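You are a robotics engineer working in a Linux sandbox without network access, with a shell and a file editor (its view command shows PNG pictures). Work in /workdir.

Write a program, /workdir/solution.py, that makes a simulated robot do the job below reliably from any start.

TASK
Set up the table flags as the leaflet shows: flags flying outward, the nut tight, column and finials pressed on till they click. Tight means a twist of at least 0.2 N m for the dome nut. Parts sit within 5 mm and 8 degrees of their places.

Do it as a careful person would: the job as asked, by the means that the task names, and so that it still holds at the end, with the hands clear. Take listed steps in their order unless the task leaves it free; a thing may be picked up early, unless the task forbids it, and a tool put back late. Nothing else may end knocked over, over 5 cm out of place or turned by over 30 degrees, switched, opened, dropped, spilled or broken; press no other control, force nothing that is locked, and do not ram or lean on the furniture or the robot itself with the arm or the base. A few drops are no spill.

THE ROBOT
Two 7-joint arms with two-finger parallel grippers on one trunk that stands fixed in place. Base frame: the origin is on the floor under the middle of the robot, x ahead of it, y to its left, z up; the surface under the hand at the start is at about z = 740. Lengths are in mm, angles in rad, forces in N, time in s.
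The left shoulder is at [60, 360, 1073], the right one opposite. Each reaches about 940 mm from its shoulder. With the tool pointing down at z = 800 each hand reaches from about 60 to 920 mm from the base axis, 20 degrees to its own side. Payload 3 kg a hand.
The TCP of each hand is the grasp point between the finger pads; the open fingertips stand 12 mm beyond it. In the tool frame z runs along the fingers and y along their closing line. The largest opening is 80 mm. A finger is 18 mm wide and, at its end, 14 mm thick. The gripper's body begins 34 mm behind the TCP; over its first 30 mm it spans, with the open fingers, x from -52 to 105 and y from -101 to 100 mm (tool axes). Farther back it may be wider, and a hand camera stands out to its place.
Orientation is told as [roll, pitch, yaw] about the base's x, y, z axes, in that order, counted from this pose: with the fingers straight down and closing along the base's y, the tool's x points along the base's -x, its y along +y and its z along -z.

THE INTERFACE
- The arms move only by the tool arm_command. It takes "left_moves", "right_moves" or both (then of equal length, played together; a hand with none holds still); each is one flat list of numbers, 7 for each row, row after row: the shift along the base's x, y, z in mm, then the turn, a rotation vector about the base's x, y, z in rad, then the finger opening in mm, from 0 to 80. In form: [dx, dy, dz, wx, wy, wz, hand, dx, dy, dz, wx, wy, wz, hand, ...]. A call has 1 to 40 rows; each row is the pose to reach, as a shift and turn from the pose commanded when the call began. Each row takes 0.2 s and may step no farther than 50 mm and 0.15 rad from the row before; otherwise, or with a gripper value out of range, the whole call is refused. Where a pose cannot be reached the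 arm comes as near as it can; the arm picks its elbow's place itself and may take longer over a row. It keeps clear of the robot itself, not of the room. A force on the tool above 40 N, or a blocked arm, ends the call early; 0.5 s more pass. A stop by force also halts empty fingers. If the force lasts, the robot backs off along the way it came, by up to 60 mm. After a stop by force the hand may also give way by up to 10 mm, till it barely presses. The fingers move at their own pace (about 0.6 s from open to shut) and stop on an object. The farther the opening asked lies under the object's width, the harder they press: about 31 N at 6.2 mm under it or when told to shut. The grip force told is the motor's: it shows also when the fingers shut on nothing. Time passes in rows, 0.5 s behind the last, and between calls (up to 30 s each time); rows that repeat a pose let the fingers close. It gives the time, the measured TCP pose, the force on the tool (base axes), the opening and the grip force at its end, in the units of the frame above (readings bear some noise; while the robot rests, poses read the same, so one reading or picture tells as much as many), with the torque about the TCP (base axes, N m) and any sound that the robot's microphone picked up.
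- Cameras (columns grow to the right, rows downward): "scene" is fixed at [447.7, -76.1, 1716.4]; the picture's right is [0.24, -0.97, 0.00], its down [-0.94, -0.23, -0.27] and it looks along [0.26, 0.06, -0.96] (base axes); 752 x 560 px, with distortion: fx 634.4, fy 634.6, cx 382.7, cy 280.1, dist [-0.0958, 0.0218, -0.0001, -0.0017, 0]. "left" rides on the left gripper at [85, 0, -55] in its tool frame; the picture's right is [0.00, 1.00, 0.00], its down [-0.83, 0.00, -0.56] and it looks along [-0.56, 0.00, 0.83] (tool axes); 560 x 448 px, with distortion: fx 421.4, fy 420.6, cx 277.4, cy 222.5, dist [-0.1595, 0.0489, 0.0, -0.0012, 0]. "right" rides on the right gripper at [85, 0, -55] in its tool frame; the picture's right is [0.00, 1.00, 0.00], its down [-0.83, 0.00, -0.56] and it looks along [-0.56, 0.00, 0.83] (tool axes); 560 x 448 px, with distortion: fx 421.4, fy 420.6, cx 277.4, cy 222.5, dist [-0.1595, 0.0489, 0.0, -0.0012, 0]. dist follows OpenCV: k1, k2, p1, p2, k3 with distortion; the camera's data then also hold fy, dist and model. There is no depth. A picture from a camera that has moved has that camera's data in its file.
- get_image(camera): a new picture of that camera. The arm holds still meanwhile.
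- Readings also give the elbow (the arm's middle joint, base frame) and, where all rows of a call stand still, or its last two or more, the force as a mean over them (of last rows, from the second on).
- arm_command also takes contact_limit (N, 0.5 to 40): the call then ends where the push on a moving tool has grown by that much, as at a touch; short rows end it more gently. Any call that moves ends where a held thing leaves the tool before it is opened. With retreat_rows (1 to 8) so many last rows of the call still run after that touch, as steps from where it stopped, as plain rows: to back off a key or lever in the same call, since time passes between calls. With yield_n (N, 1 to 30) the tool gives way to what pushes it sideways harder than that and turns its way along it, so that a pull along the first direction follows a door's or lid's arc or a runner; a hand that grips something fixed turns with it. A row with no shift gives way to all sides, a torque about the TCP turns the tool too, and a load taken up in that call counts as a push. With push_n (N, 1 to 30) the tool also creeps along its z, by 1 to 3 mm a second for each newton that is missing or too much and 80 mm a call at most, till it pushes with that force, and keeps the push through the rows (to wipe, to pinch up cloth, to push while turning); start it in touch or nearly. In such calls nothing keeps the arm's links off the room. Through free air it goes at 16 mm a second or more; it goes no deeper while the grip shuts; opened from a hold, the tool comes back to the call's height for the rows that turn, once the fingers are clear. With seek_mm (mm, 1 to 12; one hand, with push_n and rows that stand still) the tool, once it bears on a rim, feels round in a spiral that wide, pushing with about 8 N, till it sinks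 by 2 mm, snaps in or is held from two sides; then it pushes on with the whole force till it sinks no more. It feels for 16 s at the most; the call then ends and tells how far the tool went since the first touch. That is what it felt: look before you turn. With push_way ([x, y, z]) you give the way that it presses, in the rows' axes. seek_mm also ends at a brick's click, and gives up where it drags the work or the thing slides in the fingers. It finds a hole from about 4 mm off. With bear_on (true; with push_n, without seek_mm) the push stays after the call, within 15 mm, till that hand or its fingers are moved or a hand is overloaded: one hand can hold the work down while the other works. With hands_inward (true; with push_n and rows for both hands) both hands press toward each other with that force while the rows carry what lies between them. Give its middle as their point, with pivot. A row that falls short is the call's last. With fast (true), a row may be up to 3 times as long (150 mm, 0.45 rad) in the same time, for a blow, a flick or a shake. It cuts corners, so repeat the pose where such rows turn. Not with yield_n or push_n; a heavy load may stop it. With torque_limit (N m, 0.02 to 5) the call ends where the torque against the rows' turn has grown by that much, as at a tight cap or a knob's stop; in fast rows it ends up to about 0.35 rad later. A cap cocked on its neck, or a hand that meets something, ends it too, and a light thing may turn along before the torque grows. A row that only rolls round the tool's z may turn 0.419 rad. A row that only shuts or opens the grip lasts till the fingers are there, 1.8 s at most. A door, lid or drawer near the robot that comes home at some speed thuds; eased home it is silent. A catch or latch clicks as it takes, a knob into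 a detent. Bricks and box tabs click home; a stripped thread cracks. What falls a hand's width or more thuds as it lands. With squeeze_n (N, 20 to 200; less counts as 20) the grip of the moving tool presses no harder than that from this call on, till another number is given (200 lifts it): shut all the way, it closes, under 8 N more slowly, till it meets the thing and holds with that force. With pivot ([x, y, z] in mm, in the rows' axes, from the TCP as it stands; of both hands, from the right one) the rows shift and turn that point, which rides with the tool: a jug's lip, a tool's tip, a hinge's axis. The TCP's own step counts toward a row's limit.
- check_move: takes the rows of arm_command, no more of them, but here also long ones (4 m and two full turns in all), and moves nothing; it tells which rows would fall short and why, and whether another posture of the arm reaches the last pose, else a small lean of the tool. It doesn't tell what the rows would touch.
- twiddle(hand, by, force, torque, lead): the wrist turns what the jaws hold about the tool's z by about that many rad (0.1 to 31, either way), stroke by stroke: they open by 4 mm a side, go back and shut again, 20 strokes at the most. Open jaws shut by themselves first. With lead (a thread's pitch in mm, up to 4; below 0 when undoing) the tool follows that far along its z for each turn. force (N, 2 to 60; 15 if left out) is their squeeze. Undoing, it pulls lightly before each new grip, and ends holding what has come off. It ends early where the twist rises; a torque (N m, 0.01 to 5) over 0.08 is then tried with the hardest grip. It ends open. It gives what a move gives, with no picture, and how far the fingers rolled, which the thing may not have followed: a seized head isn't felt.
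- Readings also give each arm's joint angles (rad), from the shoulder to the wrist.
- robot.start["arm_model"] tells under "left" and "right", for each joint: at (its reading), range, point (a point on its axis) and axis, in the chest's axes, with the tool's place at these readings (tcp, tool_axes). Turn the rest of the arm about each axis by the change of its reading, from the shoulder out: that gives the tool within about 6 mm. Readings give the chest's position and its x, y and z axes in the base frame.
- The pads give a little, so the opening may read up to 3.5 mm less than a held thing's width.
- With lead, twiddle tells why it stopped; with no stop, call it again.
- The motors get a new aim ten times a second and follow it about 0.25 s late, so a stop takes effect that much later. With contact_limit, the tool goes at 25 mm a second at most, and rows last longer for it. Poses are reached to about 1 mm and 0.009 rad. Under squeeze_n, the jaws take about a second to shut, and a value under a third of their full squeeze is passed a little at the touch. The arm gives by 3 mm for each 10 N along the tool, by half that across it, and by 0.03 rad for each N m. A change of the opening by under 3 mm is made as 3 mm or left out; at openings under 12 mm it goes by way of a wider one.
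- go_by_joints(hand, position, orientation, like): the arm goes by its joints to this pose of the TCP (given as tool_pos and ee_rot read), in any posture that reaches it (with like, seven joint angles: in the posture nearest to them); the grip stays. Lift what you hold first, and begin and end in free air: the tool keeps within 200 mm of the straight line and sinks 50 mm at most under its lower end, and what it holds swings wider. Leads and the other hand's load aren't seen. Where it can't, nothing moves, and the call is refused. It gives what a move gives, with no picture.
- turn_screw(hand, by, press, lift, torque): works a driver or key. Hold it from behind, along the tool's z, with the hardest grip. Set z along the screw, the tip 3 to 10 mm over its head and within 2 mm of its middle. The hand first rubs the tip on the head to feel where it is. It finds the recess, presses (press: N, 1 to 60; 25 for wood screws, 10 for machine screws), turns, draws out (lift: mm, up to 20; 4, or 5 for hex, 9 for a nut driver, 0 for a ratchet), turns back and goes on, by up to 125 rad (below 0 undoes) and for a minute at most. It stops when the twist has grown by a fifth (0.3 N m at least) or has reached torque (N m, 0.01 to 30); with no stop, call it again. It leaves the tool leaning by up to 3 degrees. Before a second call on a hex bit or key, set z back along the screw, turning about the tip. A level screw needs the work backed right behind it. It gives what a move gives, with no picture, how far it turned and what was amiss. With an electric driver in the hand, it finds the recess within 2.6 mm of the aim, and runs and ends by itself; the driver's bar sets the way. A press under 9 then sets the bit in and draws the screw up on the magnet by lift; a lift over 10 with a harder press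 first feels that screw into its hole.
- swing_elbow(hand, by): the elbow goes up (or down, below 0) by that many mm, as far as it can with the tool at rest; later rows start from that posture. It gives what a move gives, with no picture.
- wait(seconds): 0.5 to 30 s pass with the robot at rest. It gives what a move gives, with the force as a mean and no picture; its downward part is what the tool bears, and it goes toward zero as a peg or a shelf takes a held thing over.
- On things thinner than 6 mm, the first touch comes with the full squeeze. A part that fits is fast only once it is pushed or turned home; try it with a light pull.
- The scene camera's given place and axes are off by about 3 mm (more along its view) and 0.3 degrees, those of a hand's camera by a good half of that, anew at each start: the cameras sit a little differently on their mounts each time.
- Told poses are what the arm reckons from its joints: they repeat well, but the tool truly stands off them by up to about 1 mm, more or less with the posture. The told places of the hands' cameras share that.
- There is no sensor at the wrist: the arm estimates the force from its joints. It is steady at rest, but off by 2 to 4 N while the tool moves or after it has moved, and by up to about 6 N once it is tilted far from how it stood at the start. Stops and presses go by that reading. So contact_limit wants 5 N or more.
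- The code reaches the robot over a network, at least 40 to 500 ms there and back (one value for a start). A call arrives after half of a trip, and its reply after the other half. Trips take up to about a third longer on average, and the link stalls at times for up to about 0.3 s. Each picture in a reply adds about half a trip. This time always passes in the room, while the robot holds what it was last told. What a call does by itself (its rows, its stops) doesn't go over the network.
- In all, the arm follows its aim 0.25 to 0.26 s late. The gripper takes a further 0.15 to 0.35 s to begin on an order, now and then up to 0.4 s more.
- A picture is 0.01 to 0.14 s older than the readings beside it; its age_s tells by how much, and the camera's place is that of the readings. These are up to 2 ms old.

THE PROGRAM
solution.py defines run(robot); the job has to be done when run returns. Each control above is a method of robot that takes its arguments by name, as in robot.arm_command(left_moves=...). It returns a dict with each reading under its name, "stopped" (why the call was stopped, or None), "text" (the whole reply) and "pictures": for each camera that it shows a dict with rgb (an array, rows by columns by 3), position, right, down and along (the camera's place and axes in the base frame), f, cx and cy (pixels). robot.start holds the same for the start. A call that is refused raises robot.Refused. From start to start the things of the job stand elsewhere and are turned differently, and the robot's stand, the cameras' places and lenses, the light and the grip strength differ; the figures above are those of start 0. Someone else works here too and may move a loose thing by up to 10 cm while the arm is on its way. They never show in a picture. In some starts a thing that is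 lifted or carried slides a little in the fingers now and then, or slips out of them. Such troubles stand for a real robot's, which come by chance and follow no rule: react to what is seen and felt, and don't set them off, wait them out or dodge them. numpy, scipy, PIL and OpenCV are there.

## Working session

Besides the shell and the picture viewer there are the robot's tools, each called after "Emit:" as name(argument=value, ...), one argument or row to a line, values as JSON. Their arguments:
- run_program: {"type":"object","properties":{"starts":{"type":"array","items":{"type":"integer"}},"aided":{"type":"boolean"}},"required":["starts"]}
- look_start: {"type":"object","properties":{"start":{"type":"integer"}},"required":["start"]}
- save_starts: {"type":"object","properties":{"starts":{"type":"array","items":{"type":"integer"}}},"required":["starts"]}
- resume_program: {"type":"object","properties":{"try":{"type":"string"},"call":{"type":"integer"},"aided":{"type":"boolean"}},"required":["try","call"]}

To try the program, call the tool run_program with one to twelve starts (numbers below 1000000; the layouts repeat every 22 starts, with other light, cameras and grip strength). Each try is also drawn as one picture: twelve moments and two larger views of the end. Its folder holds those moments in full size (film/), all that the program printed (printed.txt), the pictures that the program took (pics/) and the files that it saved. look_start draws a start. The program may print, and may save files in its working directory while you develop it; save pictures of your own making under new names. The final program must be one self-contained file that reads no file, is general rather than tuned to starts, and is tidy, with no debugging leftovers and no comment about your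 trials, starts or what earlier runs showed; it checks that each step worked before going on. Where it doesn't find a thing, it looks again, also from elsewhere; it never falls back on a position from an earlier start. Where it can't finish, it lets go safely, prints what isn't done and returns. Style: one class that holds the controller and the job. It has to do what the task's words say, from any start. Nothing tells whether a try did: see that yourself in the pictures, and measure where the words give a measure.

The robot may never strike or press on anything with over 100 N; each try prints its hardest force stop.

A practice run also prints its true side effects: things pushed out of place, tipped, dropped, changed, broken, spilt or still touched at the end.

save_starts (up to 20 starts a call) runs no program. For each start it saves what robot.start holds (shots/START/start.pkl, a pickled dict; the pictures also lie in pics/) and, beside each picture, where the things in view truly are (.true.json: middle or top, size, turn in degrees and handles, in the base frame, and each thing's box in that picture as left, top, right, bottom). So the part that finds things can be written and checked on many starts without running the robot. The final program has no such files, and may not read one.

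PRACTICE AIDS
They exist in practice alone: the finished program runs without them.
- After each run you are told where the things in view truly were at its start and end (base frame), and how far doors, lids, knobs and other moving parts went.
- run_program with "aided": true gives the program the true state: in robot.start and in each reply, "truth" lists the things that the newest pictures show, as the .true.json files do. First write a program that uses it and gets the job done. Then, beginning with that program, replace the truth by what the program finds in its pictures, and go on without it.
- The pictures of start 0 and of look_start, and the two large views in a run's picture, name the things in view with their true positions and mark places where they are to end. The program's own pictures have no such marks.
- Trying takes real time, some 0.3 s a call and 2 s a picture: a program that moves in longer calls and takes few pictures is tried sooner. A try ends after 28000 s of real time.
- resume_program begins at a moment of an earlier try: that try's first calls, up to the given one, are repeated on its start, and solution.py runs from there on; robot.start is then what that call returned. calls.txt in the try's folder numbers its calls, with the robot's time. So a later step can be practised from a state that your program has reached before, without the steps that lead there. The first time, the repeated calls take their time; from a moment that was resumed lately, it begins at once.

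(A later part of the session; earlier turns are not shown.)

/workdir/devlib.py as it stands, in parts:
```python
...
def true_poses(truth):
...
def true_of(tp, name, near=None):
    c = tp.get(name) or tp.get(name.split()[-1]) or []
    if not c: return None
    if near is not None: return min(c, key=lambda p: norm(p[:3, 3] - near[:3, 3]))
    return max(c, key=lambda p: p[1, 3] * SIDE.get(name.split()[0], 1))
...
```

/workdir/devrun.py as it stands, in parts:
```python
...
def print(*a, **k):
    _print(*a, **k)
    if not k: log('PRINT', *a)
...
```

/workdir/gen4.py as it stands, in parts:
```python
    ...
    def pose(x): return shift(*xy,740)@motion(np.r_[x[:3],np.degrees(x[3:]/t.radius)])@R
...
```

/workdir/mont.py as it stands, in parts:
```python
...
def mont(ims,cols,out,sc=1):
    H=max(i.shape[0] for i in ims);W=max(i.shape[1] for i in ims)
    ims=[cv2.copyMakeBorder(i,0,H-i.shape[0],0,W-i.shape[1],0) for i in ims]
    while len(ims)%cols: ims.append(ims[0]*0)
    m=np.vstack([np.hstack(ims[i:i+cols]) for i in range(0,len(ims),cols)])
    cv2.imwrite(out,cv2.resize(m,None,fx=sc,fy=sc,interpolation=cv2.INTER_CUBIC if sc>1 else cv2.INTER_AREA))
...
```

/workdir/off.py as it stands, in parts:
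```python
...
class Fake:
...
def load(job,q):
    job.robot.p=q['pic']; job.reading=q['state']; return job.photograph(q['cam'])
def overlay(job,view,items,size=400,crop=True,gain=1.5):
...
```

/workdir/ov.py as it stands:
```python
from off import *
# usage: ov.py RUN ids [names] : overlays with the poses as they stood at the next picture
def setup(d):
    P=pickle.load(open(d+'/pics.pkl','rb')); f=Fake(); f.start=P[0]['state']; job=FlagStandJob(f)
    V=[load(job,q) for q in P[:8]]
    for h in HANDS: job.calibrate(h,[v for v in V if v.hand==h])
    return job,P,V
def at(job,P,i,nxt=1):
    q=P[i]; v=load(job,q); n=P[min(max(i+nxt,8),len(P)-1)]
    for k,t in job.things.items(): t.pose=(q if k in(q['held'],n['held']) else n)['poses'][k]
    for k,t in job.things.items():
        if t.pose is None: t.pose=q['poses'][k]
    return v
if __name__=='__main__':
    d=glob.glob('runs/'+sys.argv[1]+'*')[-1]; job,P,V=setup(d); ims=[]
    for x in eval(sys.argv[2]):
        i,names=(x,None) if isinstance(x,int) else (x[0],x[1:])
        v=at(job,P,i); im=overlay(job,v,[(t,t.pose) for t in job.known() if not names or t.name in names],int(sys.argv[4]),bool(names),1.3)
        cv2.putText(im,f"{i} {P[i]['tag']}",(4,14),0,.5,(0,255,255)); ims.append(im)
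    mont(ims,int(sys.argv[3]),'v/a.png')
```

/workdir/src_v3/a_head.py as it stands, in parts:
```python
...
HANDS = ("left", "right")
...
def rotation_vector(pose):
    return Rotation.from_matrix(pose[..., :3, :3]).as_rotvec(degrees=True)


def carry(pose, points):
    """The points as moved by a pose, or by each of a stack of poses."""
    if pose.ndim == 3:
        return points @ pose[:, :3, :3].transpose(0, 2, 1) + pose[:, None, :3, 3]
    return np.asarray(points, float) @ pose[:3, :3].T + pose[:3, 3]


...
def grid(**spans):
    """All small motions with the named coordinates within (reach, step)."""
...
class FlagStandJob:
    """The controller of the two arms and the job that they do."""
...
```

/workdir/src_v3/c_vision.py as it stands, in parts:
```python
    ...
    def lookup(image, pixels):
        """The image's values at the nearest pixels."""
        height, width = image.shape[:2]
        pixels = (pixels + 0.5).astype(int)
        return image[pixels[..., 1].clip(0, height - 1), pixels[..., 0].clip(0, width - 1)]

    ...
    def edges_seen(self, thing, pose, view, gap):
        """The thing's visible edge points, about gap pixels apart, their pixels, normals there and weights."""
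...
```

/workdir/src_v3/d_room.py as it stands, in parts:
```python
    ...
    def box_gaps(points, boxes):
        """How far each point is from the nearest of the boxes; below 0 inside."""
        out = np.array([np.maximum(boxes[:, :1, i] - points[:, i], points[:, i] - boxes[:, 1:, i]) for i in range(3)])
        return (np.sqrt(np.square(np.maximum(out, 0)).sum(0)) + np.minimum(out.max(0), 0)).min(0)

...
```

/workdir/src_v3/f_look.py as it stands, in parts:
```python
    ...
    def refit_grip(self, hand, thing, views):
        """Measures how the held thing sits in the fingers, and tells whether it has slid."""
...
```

```bash
cd /workdir && export OMP_NUM_THREADS=1 OPENBLAS_NUM_THREADS=1 MALLOC_TRIM_THRESHOLD_=1000000000 MALLOC_MMAP_THRESHOLD_=1000000000 && sed -n 55,125p src/b_shapes.py; cat > y2.py <<'E'
from ov import *
C=pickle.load(open('held_cases.pkl','rb')); f=Fake(); f.start=C[0]['start']; job=FlagStandJob(f)
def case(c):
    q=c['q']; job.mount=c['mount']; job.table_colour=c['tc']; job.held={h:None for h in HANDS}
    for k,t in job.things.items(): t.pose=q['poses'][k]; t.on=None
    v=load(job,q); t=job.things[q['held']]; t.grip=t.taken=inv(v.tool)@t.pose; job.held[v.hand]=t
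    T=true_of(true_poses(q['truth']),t.name,t.pose)
    return v,t,T
if __name__=='__main__':
  for n,c in enumerate(C):
    if len(sys.argv)>1 and sys.argv[1] not in c['q']['held']: continue
    v,t,T=case(c); before=t.pose; cc=CENTRES[t.kind]; t0=time.time()
    r=job.refit_grip(v.hand,t,[v]); d=inv(v.tool)@t.pose@inv(before)@v.tool
    print(n,c['d'][5:],c['i'],t.name,c['slid'],r,round(t.score,2),'move',d[:3,3].round(1),rotation_vector(d).round(1),'err',None if T is None else round(norm(carry(t.pose,cc)-carry(T,cc)),1),'w',v.width,round(time.time()-t0,1),flush=True)
E
python y2.py
```

```text
    def make_things(self):
        """The things on the table by name, with their shapes and as yet without poses."""
        block, lathe, slot = self.block, self.lathe, BASE_SEATS["sign"]
        socket = [turn(z=a) @ shift(44, 0, 1.7) @ turn(y=12) for a in (0, 180)]
        shapes = {
            "base": [self.plate([(0, 8), (16.6, 8), (17.6, 7.6), (18, 6.6)], 77, 42, "grey"),
                     block([(0, 5, 5), (12.4, 5, 5), (14, 3.7, 3.7)], BASE_SEATS["column"])]
                    + [block([(0, 44.9, 1.9), (7, 44.9, 1.9), (10.5, 44.9, 0.9)], slot @ shift(y=y), "gold")
                       for y in (-5.4, 5.4)]
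                    + [block([(0, 1.9, 3.5), (7, 1.9, 3.5), (10.5, 0.9, 3.5)], slot @ shift(x)) for x in (-42.8, 42.8)],
            "column": [block([(0, 9.8, 9.8), (44.6, 9.8, 9.8)]),
                       block([(44.6, 5, 5), (53.9, 5, 5), (55.8, 3.5, 3.5)], colour="silver"),
                       lathe([(55.8, 2.9), (64.5, 2.9), (66, 2)], colour="silver")],
            "yoke": [block([(0, 37.7, 10), (11.5, 37.7, 10)], colour="gold"),
                     block([(11, 5.2, 5.2), (11.55, 5.2, 5.2)])]
                    + [lathe([(0, 8.4), (37.6, 8.4)], pose, "gold") for pose in socket],
            "nut": [lathe([(0, 13.1), (11.7, 13.1)]), lathe([(11.7, 13.1), (18, 8.5), (19.6, 1)], colour="silver"),
                    lathe([(-0.05, 4), (0.5, 4)]), lathe([(-0.1, 3), (0.5, 3)])],
            "sign": [block([(0, 40, 3), (36, 40, 3)], colour="pale")],
            "leaflet": [block([(0, 210, 96.5), (265, 210, 1)])]}
        for hand, colour in zip(HANDS, ("blue", "red")):
            shapes[hand + " finial"] = [lathe([(0, 6.9), (12.4, 6.9), (14.5, 4.5)], colour="gold"),
                                        lathe([(14.5, 4.5), (19.3, 6.7), (31.3, 0.8)], colour="gold")]
            shapes[hand + " pole"] = [lathe([(88, 6.5), (COLLAR_TOP, 6.5)], colour="gold"),
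                                      lathe([(0, 3), (POLE_SHOULDER, 3)], colour="silver"),
                                      lathe([(POLE_SHOULDER, 2), (189.6, 2)])]
            shapes[hand + " flag"] = [lathe([(0, 6), (75, 6)], colour=colour),
                                      block([(0, 55, 1.5), (75, 55, 1.5)], shift(61), colour)]
            shapes[hand + " holder"] = [block([(0, 75, 70), (12, 75, 70)], colour="beech"),
                                        lathe([(0, 9), (24, 9)], HOLDER_SOCKET[hand]),
                                        lathe([(0, 2.5), (35, 2.5)], HOLDER_PIN[hand])]
        shapes["left holder"] += [block([(0, 30, 2.5), (10, 30, 2.5)], HOLDER_SLOT @ shift(y=y)) for y in (-6, 6)]
        shapes["nut"][0].sharp[:24:2] = True  # its knurl
        things = {}
        for name, solids in shapes.items():
            points = np.concatenate([self.skin(s, np.clip(s.radius / 9, 6, 18)) for s in solids])
            middle = (points.min(0) + points.max(0)) / 2
            boxes = np.array([(s.corners.min(0), s.corners.max(0)) for s in solids])
            marks = [(s.colour, self.inner_points(s)) for s in solids if s.colour]
            kind = name.split()[-1]
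            things[name] = Record(name=name, kind=kind, solids=solids, boxes=boxes, points=points, marks=marks,
                                  middle=middle, radius=norm(points - middle, axis=1).max(),
                                  period=PERIOD.get(kind, 360), enough=LEAST_SCORE.get(kind, 0.25),
                                  pose=None, score=0, on=None, grip=None, taken=None, fitted=False, lost_at=None,
                                  tries=0, moves=0, nudges=0)
        things["leaflet"].marks = [("pale", grid(x=(200, 40))[:, :3] + [0, -92, 12])]
        things["sign"].marks = [(colour, grid(x=(32, 8))[:, :3] + z * UP)
                                for colour, z in (("blue", 4.5), ("pale", 13), ("pale", 32))]
        return things

    @staticmethod
    def hidden(solids, points, eye):
        """Which of the points the solids hide from the eye."""
        result = np.zeros(len(points), bool)
        rays = unit(points - eye)
        for solid in solids:
            near = ~result & (norm(np.cross(rays, solid.middle - eye), axis=1) < solid.radius)
            if near.any():
                a = points[near] @ solid.normals.T - solid.levels + 0.04
                b = eye @ solid.normals.T - solid.levels + 0.04
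                t = a / np.where(a == b, 1e-9, a - b)
                enters, leaves = np.where(a > 0, t, 0).max(1), np.where(b > 0, t, 1).min(1)
                result[near] = ~((a > 0) & (b > 0)).any(1) & (enters < leaves)
        return result

    def outline(self, solids, eye, gap):
        """Points on the edges that show from the eye, with their directions and weights."""
        starts, spans = [], []
        for solid in solids:
            front = solid.normals @ eye > solid.levels
            one, other = front[solid.edges[:, 2]], front[solid.edges[:, 3]]
0 038_start112 115 sign False False 0.46 move [-0.6  0.2 -0. ] [ 0.4 -0.5 -0. ] err 1.6 w 5.3 0.3
1 038_start112 116 sign True False 0.63 move [0.1 0.  0. ] [-0.  -0.1 -0. ] err 1.1 w 5.3 0.4
2 038_start112 117 sign False False 0.67 move [-0.   0.1  0. ] [0.1 0.1 0. ] err 1.6 w 5.3 0.4
3 038_start126 87 left finial True True 0.55 move [ 0.4 -0.  -1.8] [-0.1  2.9  0. ] err 3.0 w 13.1 0.5
4 038_start126 88 left finial False False 0.55 move [ 0.2  0.1 -0.2] [ 0.  0. -0.] err 3.6 w 13.1 0.3
5 038_start126 89 left finial False False 0.55 move [ 0.2  0.  -0.1] [ 0.2 -0.  -0.1] err 3.3 w 13.1 0.4
6 038_start203 18 column True True 0.41 move [ 0.8 -0.1 -1.4] [0.  0.5 0. ] err 1.4 w 19.7 0.5
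7 038_start203 19 column False False 0.39 move [ 0.  0. -0.] [-0.3 -0.1  0. ] err 2.1 w 19.7 0.5
8 038_start203 20 column False False 0.41 move [ 0.2  0.  -0. ] [ 0.  -0.3  0. ] err 2.0 w 19.7 0.5
9 038_start203 21 column False False 0.37 move [ 0.5 -0.  -0.1] [ 0.  -0.2 -0. ] err 2.0 w 19.7 0.5
10 042_start116 57 right flag True True 0.65 move [ 1.2 -0.2  0.5] [ 0.2 -1.5 -3.1] err 3.2 w 10.8 0.5
11 042_start116 58 right flag False False 0.59 move [ 0.1  0.3 -0.1] [ 0.3  0.5 -0.2] err 2.2 w 10.8 0.6
12 042_start116 59 right flag False False 0.58 move [0.1 0.  0. ] [ 0.   0.2 -0.6] err 2.9 w 10.8 0.5
13 042_start119 70 right flag True True 0.67 move [ 1.4 -0.2 -0.3] [-0.3 -1.4 -2.4] err 2.6 w 10.9 0.5
14 042_start119 71 right flag False False 0.63 move [ 0.1  0.1 -0.1] [ 0.2  0.2 -0.1] err 3.3 w 10.9 0.6
15 042_start119 72 right flag False False 0.64 move [ 0.1  0.  -0.2] [ 0.1  0.1 -0.3] err 3.0 w 10.9 0.6
16 042_start210 19 column False False 0.03 move [-0.1  0.2 -0. ] [-0.1 -0.9  0. ] err 25.3 w 9.6 0.5
17 042_start210 20 column False False 0.0 move [ 0.   0.5 -0. ] [-0.8  0.1  0.2] err 20.6 w 9.5 0.4
18 042_start210 21 column True True 0.25 move [ 0.8 -0.1 20.7] [ 0.1  0.5 -0. ] err 1.2 w 9.2 0.5
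19 042_start210 168 left finial True True 0.43 move [-0.7 -0.   1.6] [ 0.  -1.9 -0. ] err 1.3 w 12.4 0.4
20 042_start210 169 left finial False False 0.4 move [ 0.1 -0.  -0. ] [-0. -0. -0.] err 1.0 w 12.4 0.4
21 042_start210 170 left finial False False 0.43 move [ 0.  0. -0.] [-0.1 -0.  -0. ] err 1.4 w 12.4 0.4
22 042_start210 171 left finial False False 0.43 move [ 0.   0.  -0.1] [-0.   0.2  0. ] err 1.3 w 12.4 0.4
23 044_start113 61 column False False 0.6 move [ 0.   0.  -0.3] [ 0.3  0.3 -0.1] err 21.0 w 19.9 0.4
24 044_start113 62 column False False 0.6 move [-0.1  0.1 -0.2] [-0.2 -0.4  0.1] err 21.2 w 19.9 0.4
25 044_start113 63 column True False 0.56 move [-0.2  0.1 -0. ] [ 0.1 -1.1 -0. ] err 21.0 w 19.9 0.4
26 044_start113 64 column False False 0.64 move [ 0.1 -0.1  0. ] [ 0.1 -0.2 -0.1] err 20.6 w 19.9 0.4
27 044_start113 65 column False False 0.62 move [-0. -0. -0.] [ 0.1 -0.2 -0.1] err 21.4 w 19.9 0.4
28 044_start113 66 column False False 0.6 move [ 0.  -0.1 -0.2] [ 0.4  0.2 -0.2] err 21.4 w 19.9 0.4
29 044_start113 98 column True True 0.6 move [-0.8  0.  -2.5] [ 0.1 -1.2 -0. ] err 20.6 w 19.9 0.4
30 044_start113 99 column False False 0.61 move [ 0.2 -0.1 -0.1] [ 1.  -0.2 -0.5] err 20.3 w 19.9 0.4
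31 044_start113 100 column False False 0.57 move [ 0.1  0.1 -0.2] [-0.1 -0.2  0. ] err 20.8 w 19.9 0.4
32 044_start113 101 column False False 0.56 move [ 0.2 -0.  -0.4] [-0.4  0.6  0.1] err 21.0 w 19.9 0.4
33 044_start113 103 column False False 0.57 move [ 0.2  0.1 -0.7] [ 0.1  0.9 -0.1] err 21.3 w 19.9 0.4
34 044_start113 104 column False False 0.53 move [ 0.4  0.  -0.3] [-0.   0.6 -0. ] err 20.9 w 19.9 0.4
35 044_start113 105 column True False 0.55 move [ 0.1  0.1 -0.3] [-0.   0.2  0. ] err 21.0 w 19.9 0.4
36 044_start113 106 column False False 0.62 move [ 0.1 -0.1  0.2] [-0.  0. -0.] err 21.0 w 19.9 0.4
37 044_start113 166 column False False 0.46 move [ 0.   0.1 -0.1] [-0.1  1.4  0. ] err 20.7 w 19.5 0.4
38 044_start113 167 column False False 0.3 move [ 0.2  0.  -0.2] [0.2 2.  0. ] err 20.4 w 19.5 0.4
39 044_start113 168 column True True 0.49 move [-0.1  0.1 -0.6] [0.1 3.9 0. ] err 20.3 w 19.5 0.4
40 044_start114 71 right flag True False 0.55 move [ 0.  -0.3 -0.6] [-0.5 -0.3 -2.9] err 1.0 w 10.8 0.5
41 044_start114 72 right flag False False 0.65 move [0. 0. 0.] [ 0.   0.2 -0.1] err 2.0 w 10.8 0.6
42 044_start114 73 right flag False False 0.65 move [ 0. -0.  0.] [ 0.   0.2 -0.3] err 2.4 w 10.8 0.6
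43 045_start115 80 right flag True False 0.53 move [-0.2 -0.2 -0.8] [ 0.2 -0.4 -3. ] err 0.8 w 10.8 0.5
44 045_start115 81 right flag False False 0.61 move [-0.   0.1  0.1] [ 0.1  0.3 -0.3] err 1.5 w 10.8 0.6
45 045_start115 82 right flag False False 0.6 move [ 0.  -0.1  0.4] [-0.2  0.2 -0.9] err 1.9 w 10.8 0.6
46 045_start118 111 left flag True True 0.53 move [ 3.   0.3 12.3] [ 0.2 -1.3  6.2] err 3.4 w 10.1 0.7
47 045_start118 112 left flag False False 0.58 move [ 0.  -0.1  0. ] [-0.1  0.2 -0. ] err 1.6 w 10.1 0.5
48 045_start118 113 left flag False False 0.55 move [ 0.1 -0.  -0.1] [-0.   0.2 -0.2] err 1.4 w 10.1 0.6
49 045_start125 76 left flag False False 0.52 move [-0.2  0.3 -0.4] [ 0.1 -0.2  2.5] err 0.7 w 11.1 0.6
50 045_start125 77 left flag True False 0.59 move [ 0.  -0.2 -0.7] [-0.2 -0.   0.4] err 0.6 w 10.9 0.5
51 045_start125 78 left flag False False 0.65 move [0.2 0.  0.2] [0.1 0.2 0.6] err 5.1 w 10.9 0.6
52 045_start127 74 right flag True True 0.6 move [5.3 0.5 9. ] [ 1.4 -4.2  5.1] err 3.4 w 10.5 0.7
53 045_start127 75 right flag False False 0.64 move [ 0.5 -0.  -0.4] [ 0.1 -0.1  0.3] err 3.4 w 10.5 0.5
54 045_start127 76 right flag False False 0.61 move [ 0.5  0.  -0.2] [0.  0.1 0.2] err 3.4 w 10.5 0.6
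55 045_start210 75 nut True True 0.2 move [-0.3  0.   6.1] [-0. 14.  0.] err 4.1 w 24.4 0.5
56 045_start210 76 nut False False 0.31 move [ 0.2  0.2 -0.2] [-0.7 -0.5  0.4] err 4.8 w 24.4 0.5
57 045_start210 160 nut False False 0.01 move [ 0.1 -0.1 -0.3] [-0.2 -0.4 -0.1] err 3.9 w 26.1 0.5
58 045_start210 161 nut False False 0.01 move [ 0.3 -0.1 -0.4] [-0.1 -0.6 -0.1] err 4.0 w 26.1 0.5
59 045_start210 162 nut True False 0.01 move [-0.   0.2 -0.5] [-0.3 -0.4  0.1] err 3.5 w 26.1 0.5
60 046_start123 28 column True True 0.44 move [ 0.6  0.  -0.8] [ 0.1 -0.8  0. ] err 1.8 w 19.5 0.4
61 046_start123 29 column False False 0.44 move [ 0.   0.  -0.1] [ 0.3 -0.1  0. ] err 1.8 w 19.5 0.4
62 046_start123 33 yoke False False 0.59 move [-0.  -0.  -0.3] [0.2 0.  0. ] err 1.0 w 19.5 0.5
63 046_start123 34 yoke False False 0.58 move [-0.1  0.   0.1] [-0.  -0.  -0.1] err 1.3 w 19.5 0.5
64 046_start123 35 yoke True True 0.66 move [-0.   0.   5.3] [0.  0.5 0. ] err 0.6 w 19.1 0.5
65 046_start123 38 yoke False False 0.63 move [ 0.1 -0.  -0. ] [ 0.1 -0.1 -0.1] err 1.1 w 19.1 0.5
66 048_start227 24 yoke False False 0.66 move [0.  0.1 0.6] [ 0.   0.1 -0.1] err 1.1 w 19.6 0.5
67 048_start227 25 yoke False False 0.59 move [-0.1 -0.1 -0. ] [-0.2  0.1  0. ] err 1.1 w 19.6 0.6
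68 048_start227 26 yoke True True 0.63 move [ 0.1 -0.1  4.7] [-0.3  0.2 -0. ] err 1.8 w 19.2 0.6
69 048_start227 29 yoke False False 0.66 move [-0.   0.1  0.1] [ 0.1  0.3 -0.2] err 1.6 w 19.2 0.5
70 048_start227 58 right flag False True 0.65 move [ 1.3 -0.2 -0.7] [-0.1 -0.9 -2.2] err 1.8 w 10.9 0.5
71 048_start227 59 right flag True False 0.52 move [ 0.1  0.  -0.1] [ 0.   0.3 -0.2] err 1.7 w 10.9 0.6
72 048_start227 60 right flag False False 0.62 move [0. 0. 0.] [ 0.   0.2 -0.4] err 1.5 w 10.9 0.6
73 051_start13 50 yoke True True 0.68 move [ 0.2 -0.1  2.7] [-0.1  0.9  0. ] err 1.1 w 19.6 0.5
74 051_start13 51 yoke False False 0.66 move [-0.1  0.1  0.2] [-0.   0.1 -0.3] err 0.7 w 19.6 0.5
75 051_start13 173 sign False False 0.74 move [ 0.4 -0.1  0.5] [-0.2  0.2  0.1] err 2.8 w 4.5 0.4
76 051_start13 174 sign True True 0.52 move [-1.5  0.1  3.8] [ 0.1 -0.4 -0. ] err 2.1 w 4.5 0.3
77 051_start13 175 sign False False 0.8 move [ 0.2 -0.1 -0.2] [0.  0.3 0.1] err 1.6 w 4.5 0.4
78 051_start19 76 right flag True False 0.64 move [-0.3 -0.5 -0.4] [-0.3  0.5 -2.8] err 2.9 w 10.9 0.5
79 051_start19 77 right flag False False 0.6 move [ 0.2 -0.  -0.2] [ 0.1 -0.1 -0.1] err 6.5 w 10.9 0.7
80 051_start19 78 right flag False False 0.6 move [0.1 0.  0.1] [ 0.2  0.2 -0.5] err 6.9 w 10.9 0.6
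81 051_start7 48 column True True 0.35 move [ 0.9 -0.1 12.8] [ 0.   1.1 -0. ] err 1.1 w 19.3 0.5
82 051_start7 49 column False False 0.48 move [ 0.3  0.  -0.2] [-0.1 -0.1 -0.1] err 2.2 w 19.3 0.5
83 054_start222 59 nut True True 0.26 move [ 0.5 -0.1  3.7] [-0.2  0.3 -0. ] err 1.9 w 25.2 0.5
84 054_start222 60 nut False False 0.26 move [-0.  0.  0.] [0. 0. 0.] err 2.3 w 25.2 0.5
85 054_start228 145 right flag True True 0.61 move [ 2.8 -0.4 13.1] [ 0.2 -8.6 -4.7] err 7.0 w 10.1 0.5
86 054_start228 146 right flag False False 0.56 move [-0.   0.2 -0. ] [0.3 0.2 0.2] err 1.3 w 10.1 0.6
87 054_start228 147 right flag False False 0.57 move [-0.  -0.1  0.1] [-0.3  0.  -0.1] err 1.6 w 10.1 0.6
88 054_start229 40 column False True 0.56 move [ 0.1 -0.1 -2.2] [ 0.   3.6 -0. ] err 3.1 w 19.7 0.5
89 054_start229 41 column True False 0.41 move [ 0.1  0.  -0.1] [-0.2  0.   0. ] err 0.8 w 19.7 0.5
90 054_start229 42 column False False 0.43 move [ 0.2  0.  -0.2] [0.  0.1 0. ] err 2.1 w 19.7 0.6
91 054_start229 43 column True True 0.56 move [1.1 0.  0.9] [-0.1 -3.7  0. ] err 1.4 w 19.7 0.5
92 054_start237 16 column True True 0.48 move [ 0.6  0.  -1. ] [ 0.2 -1.2 -0. ] err 1.3 w 19.8 0.6
93 054_start237 17 column False False 0.49 move [ 0.1 -0.  -0.1] [0.  0.1 0. ] err 1.6 w 19.8 0.7
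94 054_start237 112 sign True True 0.6 move [-0.9 -0.   5.2] [-0.1 -0.2 -0. ] err 0.4 w 5.0 0.4
95 054_start237 113 sign False False 0.76 move [ 0.1  0.1 -0.1] [ 0.2  0.2 -0. ] err 0.7 w 5.0 0.6
96 054_start237 114 sign False False 0.73 move [0.1 0.  0. ] [ 0.   0.3 -0. ] err 1.0 w 5.0 0.6
97 054_start241 74 right flag True True 0.6 move [ 2.4 -0.4  7.2] [-0.3 -8.4 -4.8] err 2.5 w 10.5 0.7
98 054_start241 75 right flag True True 0.56 move [-2.4  0.3 20.1] [  0.2 -30.6   0.6] err 42.7 w 10.5 0.7
99 054_start241 76 right flag False False 0.58 move [ 0.  0. -0.] [0.2 0.5 0.2] err 44.6 w 10.5 0.7
```

```bash
cd /workdir && export OMP_NUM_THREADS=1 OPENBLAS_NUM_THREADS=1 MALLOC_TRIM_THRESHOLD_=1000000000 MALLOC_MMAP_THRESHOLD_=1000000000 && cat > y3.py <<'E'
from y2 import *
ims=[]
for n in (97,98,85,52):
    c=C[n]; v,t,T=case(c); before=t.pose; cc=CENTRES[t.kind]; J=FlagStandJob.judge; L=[]
    def judge(th,pose,views):
        s=J(job,th,pose,views); d=inv(v.tool)@pose@inv(before)@v.tool
        pts,px,_,w=job.edges_seen(th,pose,views[0],6)
        print(n,round(s,2),d[:3,3].round(1),rotation_vector(d).round(1),'err',round(norm(carry(pose,cc)-carry(T,cc)),1),'padgap',round(job.box_gaps(carry(inv(pose)@v.tool,grid(x=(8,4),z=(8,4))[:,:3]+[0,0,2]),th.boxes).min(),1),'n',round(job.lookup(views[0].open,px)@w)); L.append((s,pose)); return s
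    job.judge=judge
    job.refit_grip(v.hand,t,[v])
    for p in (L[-1][1],max(L,key=first)[1]): ims.append(overlay(job,v,[(t,p)],440,False,1.3))
mont(ims,4,'v/a.png')
E
python y3.py
```

```text
97 0.39 [ 1.  0. 20.] [  0.  -34.8  -1.9] err 34.7 padgap 0.4 n 157
97 0.6 [ 2.4 -0.4  7.2] [-0.3 -8.4 -4.8] err 2.5 padgap -5.0 n 170
97 0.55 [ 1.6 -0.1 11.5] [ -0.1 -11.   -5. ] err 4.4 padgap -4.3 n 170
97 0.37 [ 0.9  0.  19.8] [ -0.7 -30.7  -3.7] err 31.1 padgap -0.4 n 157
97 0.59 [ 3.4 -0.4  6. ] [-0.2 -8.7 -4.7] err 3.8 padgap -5.5 n 169
97 0.59 [ 3.1 -0.4  7.9] [-0.  -8.1 -5.1] err 2.6 padgap -5.5 n 170
97 0.37 [-0.1  0.1 18.7] [ -0.1 -35.2  -1.8] err 34.8 padgap -1.2 n 158
97 0.37 [ 0.5 -0.1 20.3] [ -0.3 -29.6  -2.7] err 30.5 padgap -0.1 n 156
97 0.41 [ 0.7 -0.2  9. ] [ -0.9 -22.9  -8.6] err 16.4 padgap -5.5 n 169
97 0.49 [ 2.7 -0.2  9.2] [ -0.2 -11.5  -4.7] err 2.3 padgap -5.4 n 166
97 0.48 [-0.1 -0.3 -0.6] [ 0.  -0.2 -3.3] err 17.7 padgap -5.7 n 173
98 0.56 [-2.4  0.3 20.1] [  0.2 -30.6   0.6] err 42.7 padgap 6.3 n 156
98 0.52 [-0.8  0.2 14.9] [  0.1 -29.5   0.8] err 36.5 padgap 1.0 n 158
98 0.51 [-4.5  0.2 17.9] [  0.1 -33.7   2.4] err 45.3 padgap 4.0 n 157
98 0.55 [-3.2  0.2 19.6] [  0.2 -33.4   1.8] err 45.3 padgap 5.7 n 155
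98 0.52 [-4.6  0.3 24.9] [  0.2 -33.1  -1.5] err 50.5 padgap 10.7 n 160
98 0.51 [-3.2  0.2 15.6] [ -0.  -33.9   2.6] err 43.0 padgap 2.2 n 159
98 0.43 [-1.   0.2 14. ] [  0.2 -26.6   3.5] err 32.7 padgap 0.5 n 157
98 0.42 [-1.6  0.2 18.4] [  0.3 -20.5   1.5] err 30.7 padgap 4.8 n 159
98 0.43 [-0.3  0.1 13.4] [  0.1 -26.9   3.6] err 32.1 padgap -0.2 n 157
98 0.56 [ 1.3 -0.1 -0.9] [  0.1 -11.7  -3. ] err 7.2 padgap -5.2 n 165
98 0.41 [-0.3 -0.1 -0.5] [ 0.3 -0.1  0.1] err 7.8 padgap -5.3 n 168
85 0.61 [ 2.8 -0.4 13.1] [ 0.2 -8.6 -4.7] err 7.0 padgap -4.9 n 175
85 0.59 [ 1.2 -0.3 19.1] [  0.1 -11.5  -5.2] err 2.3 padgap -0.5 n 172
85 0.55 [ 2.4 -0.4 17.3] [  0.  -12.   -5.1] err 0.9 padgap -2.5 n 171
85 0.39 [ 1.8  0.  16.5] [ -0.1 -35.8  -1.3] err 23.7 padgap -2.6 n 162
85 0.61 [ 3.1 -0.3 12.6] [ 0.2 -8.6 -4.6] err 7.5 padgap -5.1 n 175
85 0.48 [ 2.3 -0.3 10. ] [ 0.1 -9.  -3.7] err 9.3 padgap -4.5 n 172
85 0.39 [ 0.6 -0.4 16.8] [ -1.1 -24.7  -9.3] err 15.6 padgap -3.2 n 174
85 0.3 [ 1.5 -0.1  7.9] [ -0.2 -13.4  -2.8] err 7.7 padgap -5.7 n 173
85 0.33 [ 0.1  0.1 17.9] [  0.3 -34.7   0.3] err 24.6 padgap -2.3 n 162
85 0.61 [ 3.2 -0.3 12.4] [ 0.2 -8.9 -4.6] err 7.5 padgap -5.1 n 175
85 0.44 [ 0.8 -0.2  0.8] [ 0.2  0.6 -2.5] err 27.3 padgap -5.8 n 176
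52 0.58 [ 4.5  0.5 11.4] [ 1.6 -3.7  5.7] err 1.5 padgap -5.2 n 192
52 0.59 [4.7 0.3 9.2] [ 1.3 -4.   4.9] err 3.3 padgap -5.5 n 193
52 0.55 [ 5.3  0.4 12.1] [ 1.4 -5.9  5.5] err 1.4 padgap -5.7 n 189
52 0.56 [4.7 0.3 8.6] [ 1.3 -4.2  4.8] err 3.7 padgap -5.6 n 190
52 0.25 [ 1.5 -0.1  8.2] [ -0.5 -34.6  -1. ] err 28.3 padgap -5.3 n 167
52 0.24 [ 2.4  0.1 13.7] [ -0.1 -36.2  -0.4] err 33.4 padgap -4.8 n 161
52 0.24 [ 3.4  0.2 20.1] [  0.1 -34.9   0.7] err 36.9 padgap -0.4 n 156
52 0.59 [ 4.3  0.5 11.4] [ 1.6 -3.6  5.6] err 1.5 padgap -5.0 n 191
52 0.24 [ 5.3 -0.2 19.8] [ -0.8 -20.6  -2.6] err 22.9 padgap -0.6 n 168
52 0.6 [5.3 0.5 9. ] [ 1.4 -4.2  5.1] err 3.4 padgap -5.7 n 191
52 0.3 [ 1.  -0.1  0.6] [0.4 0.7 2.1] err 16.9 padgap -5.8 n 199
```

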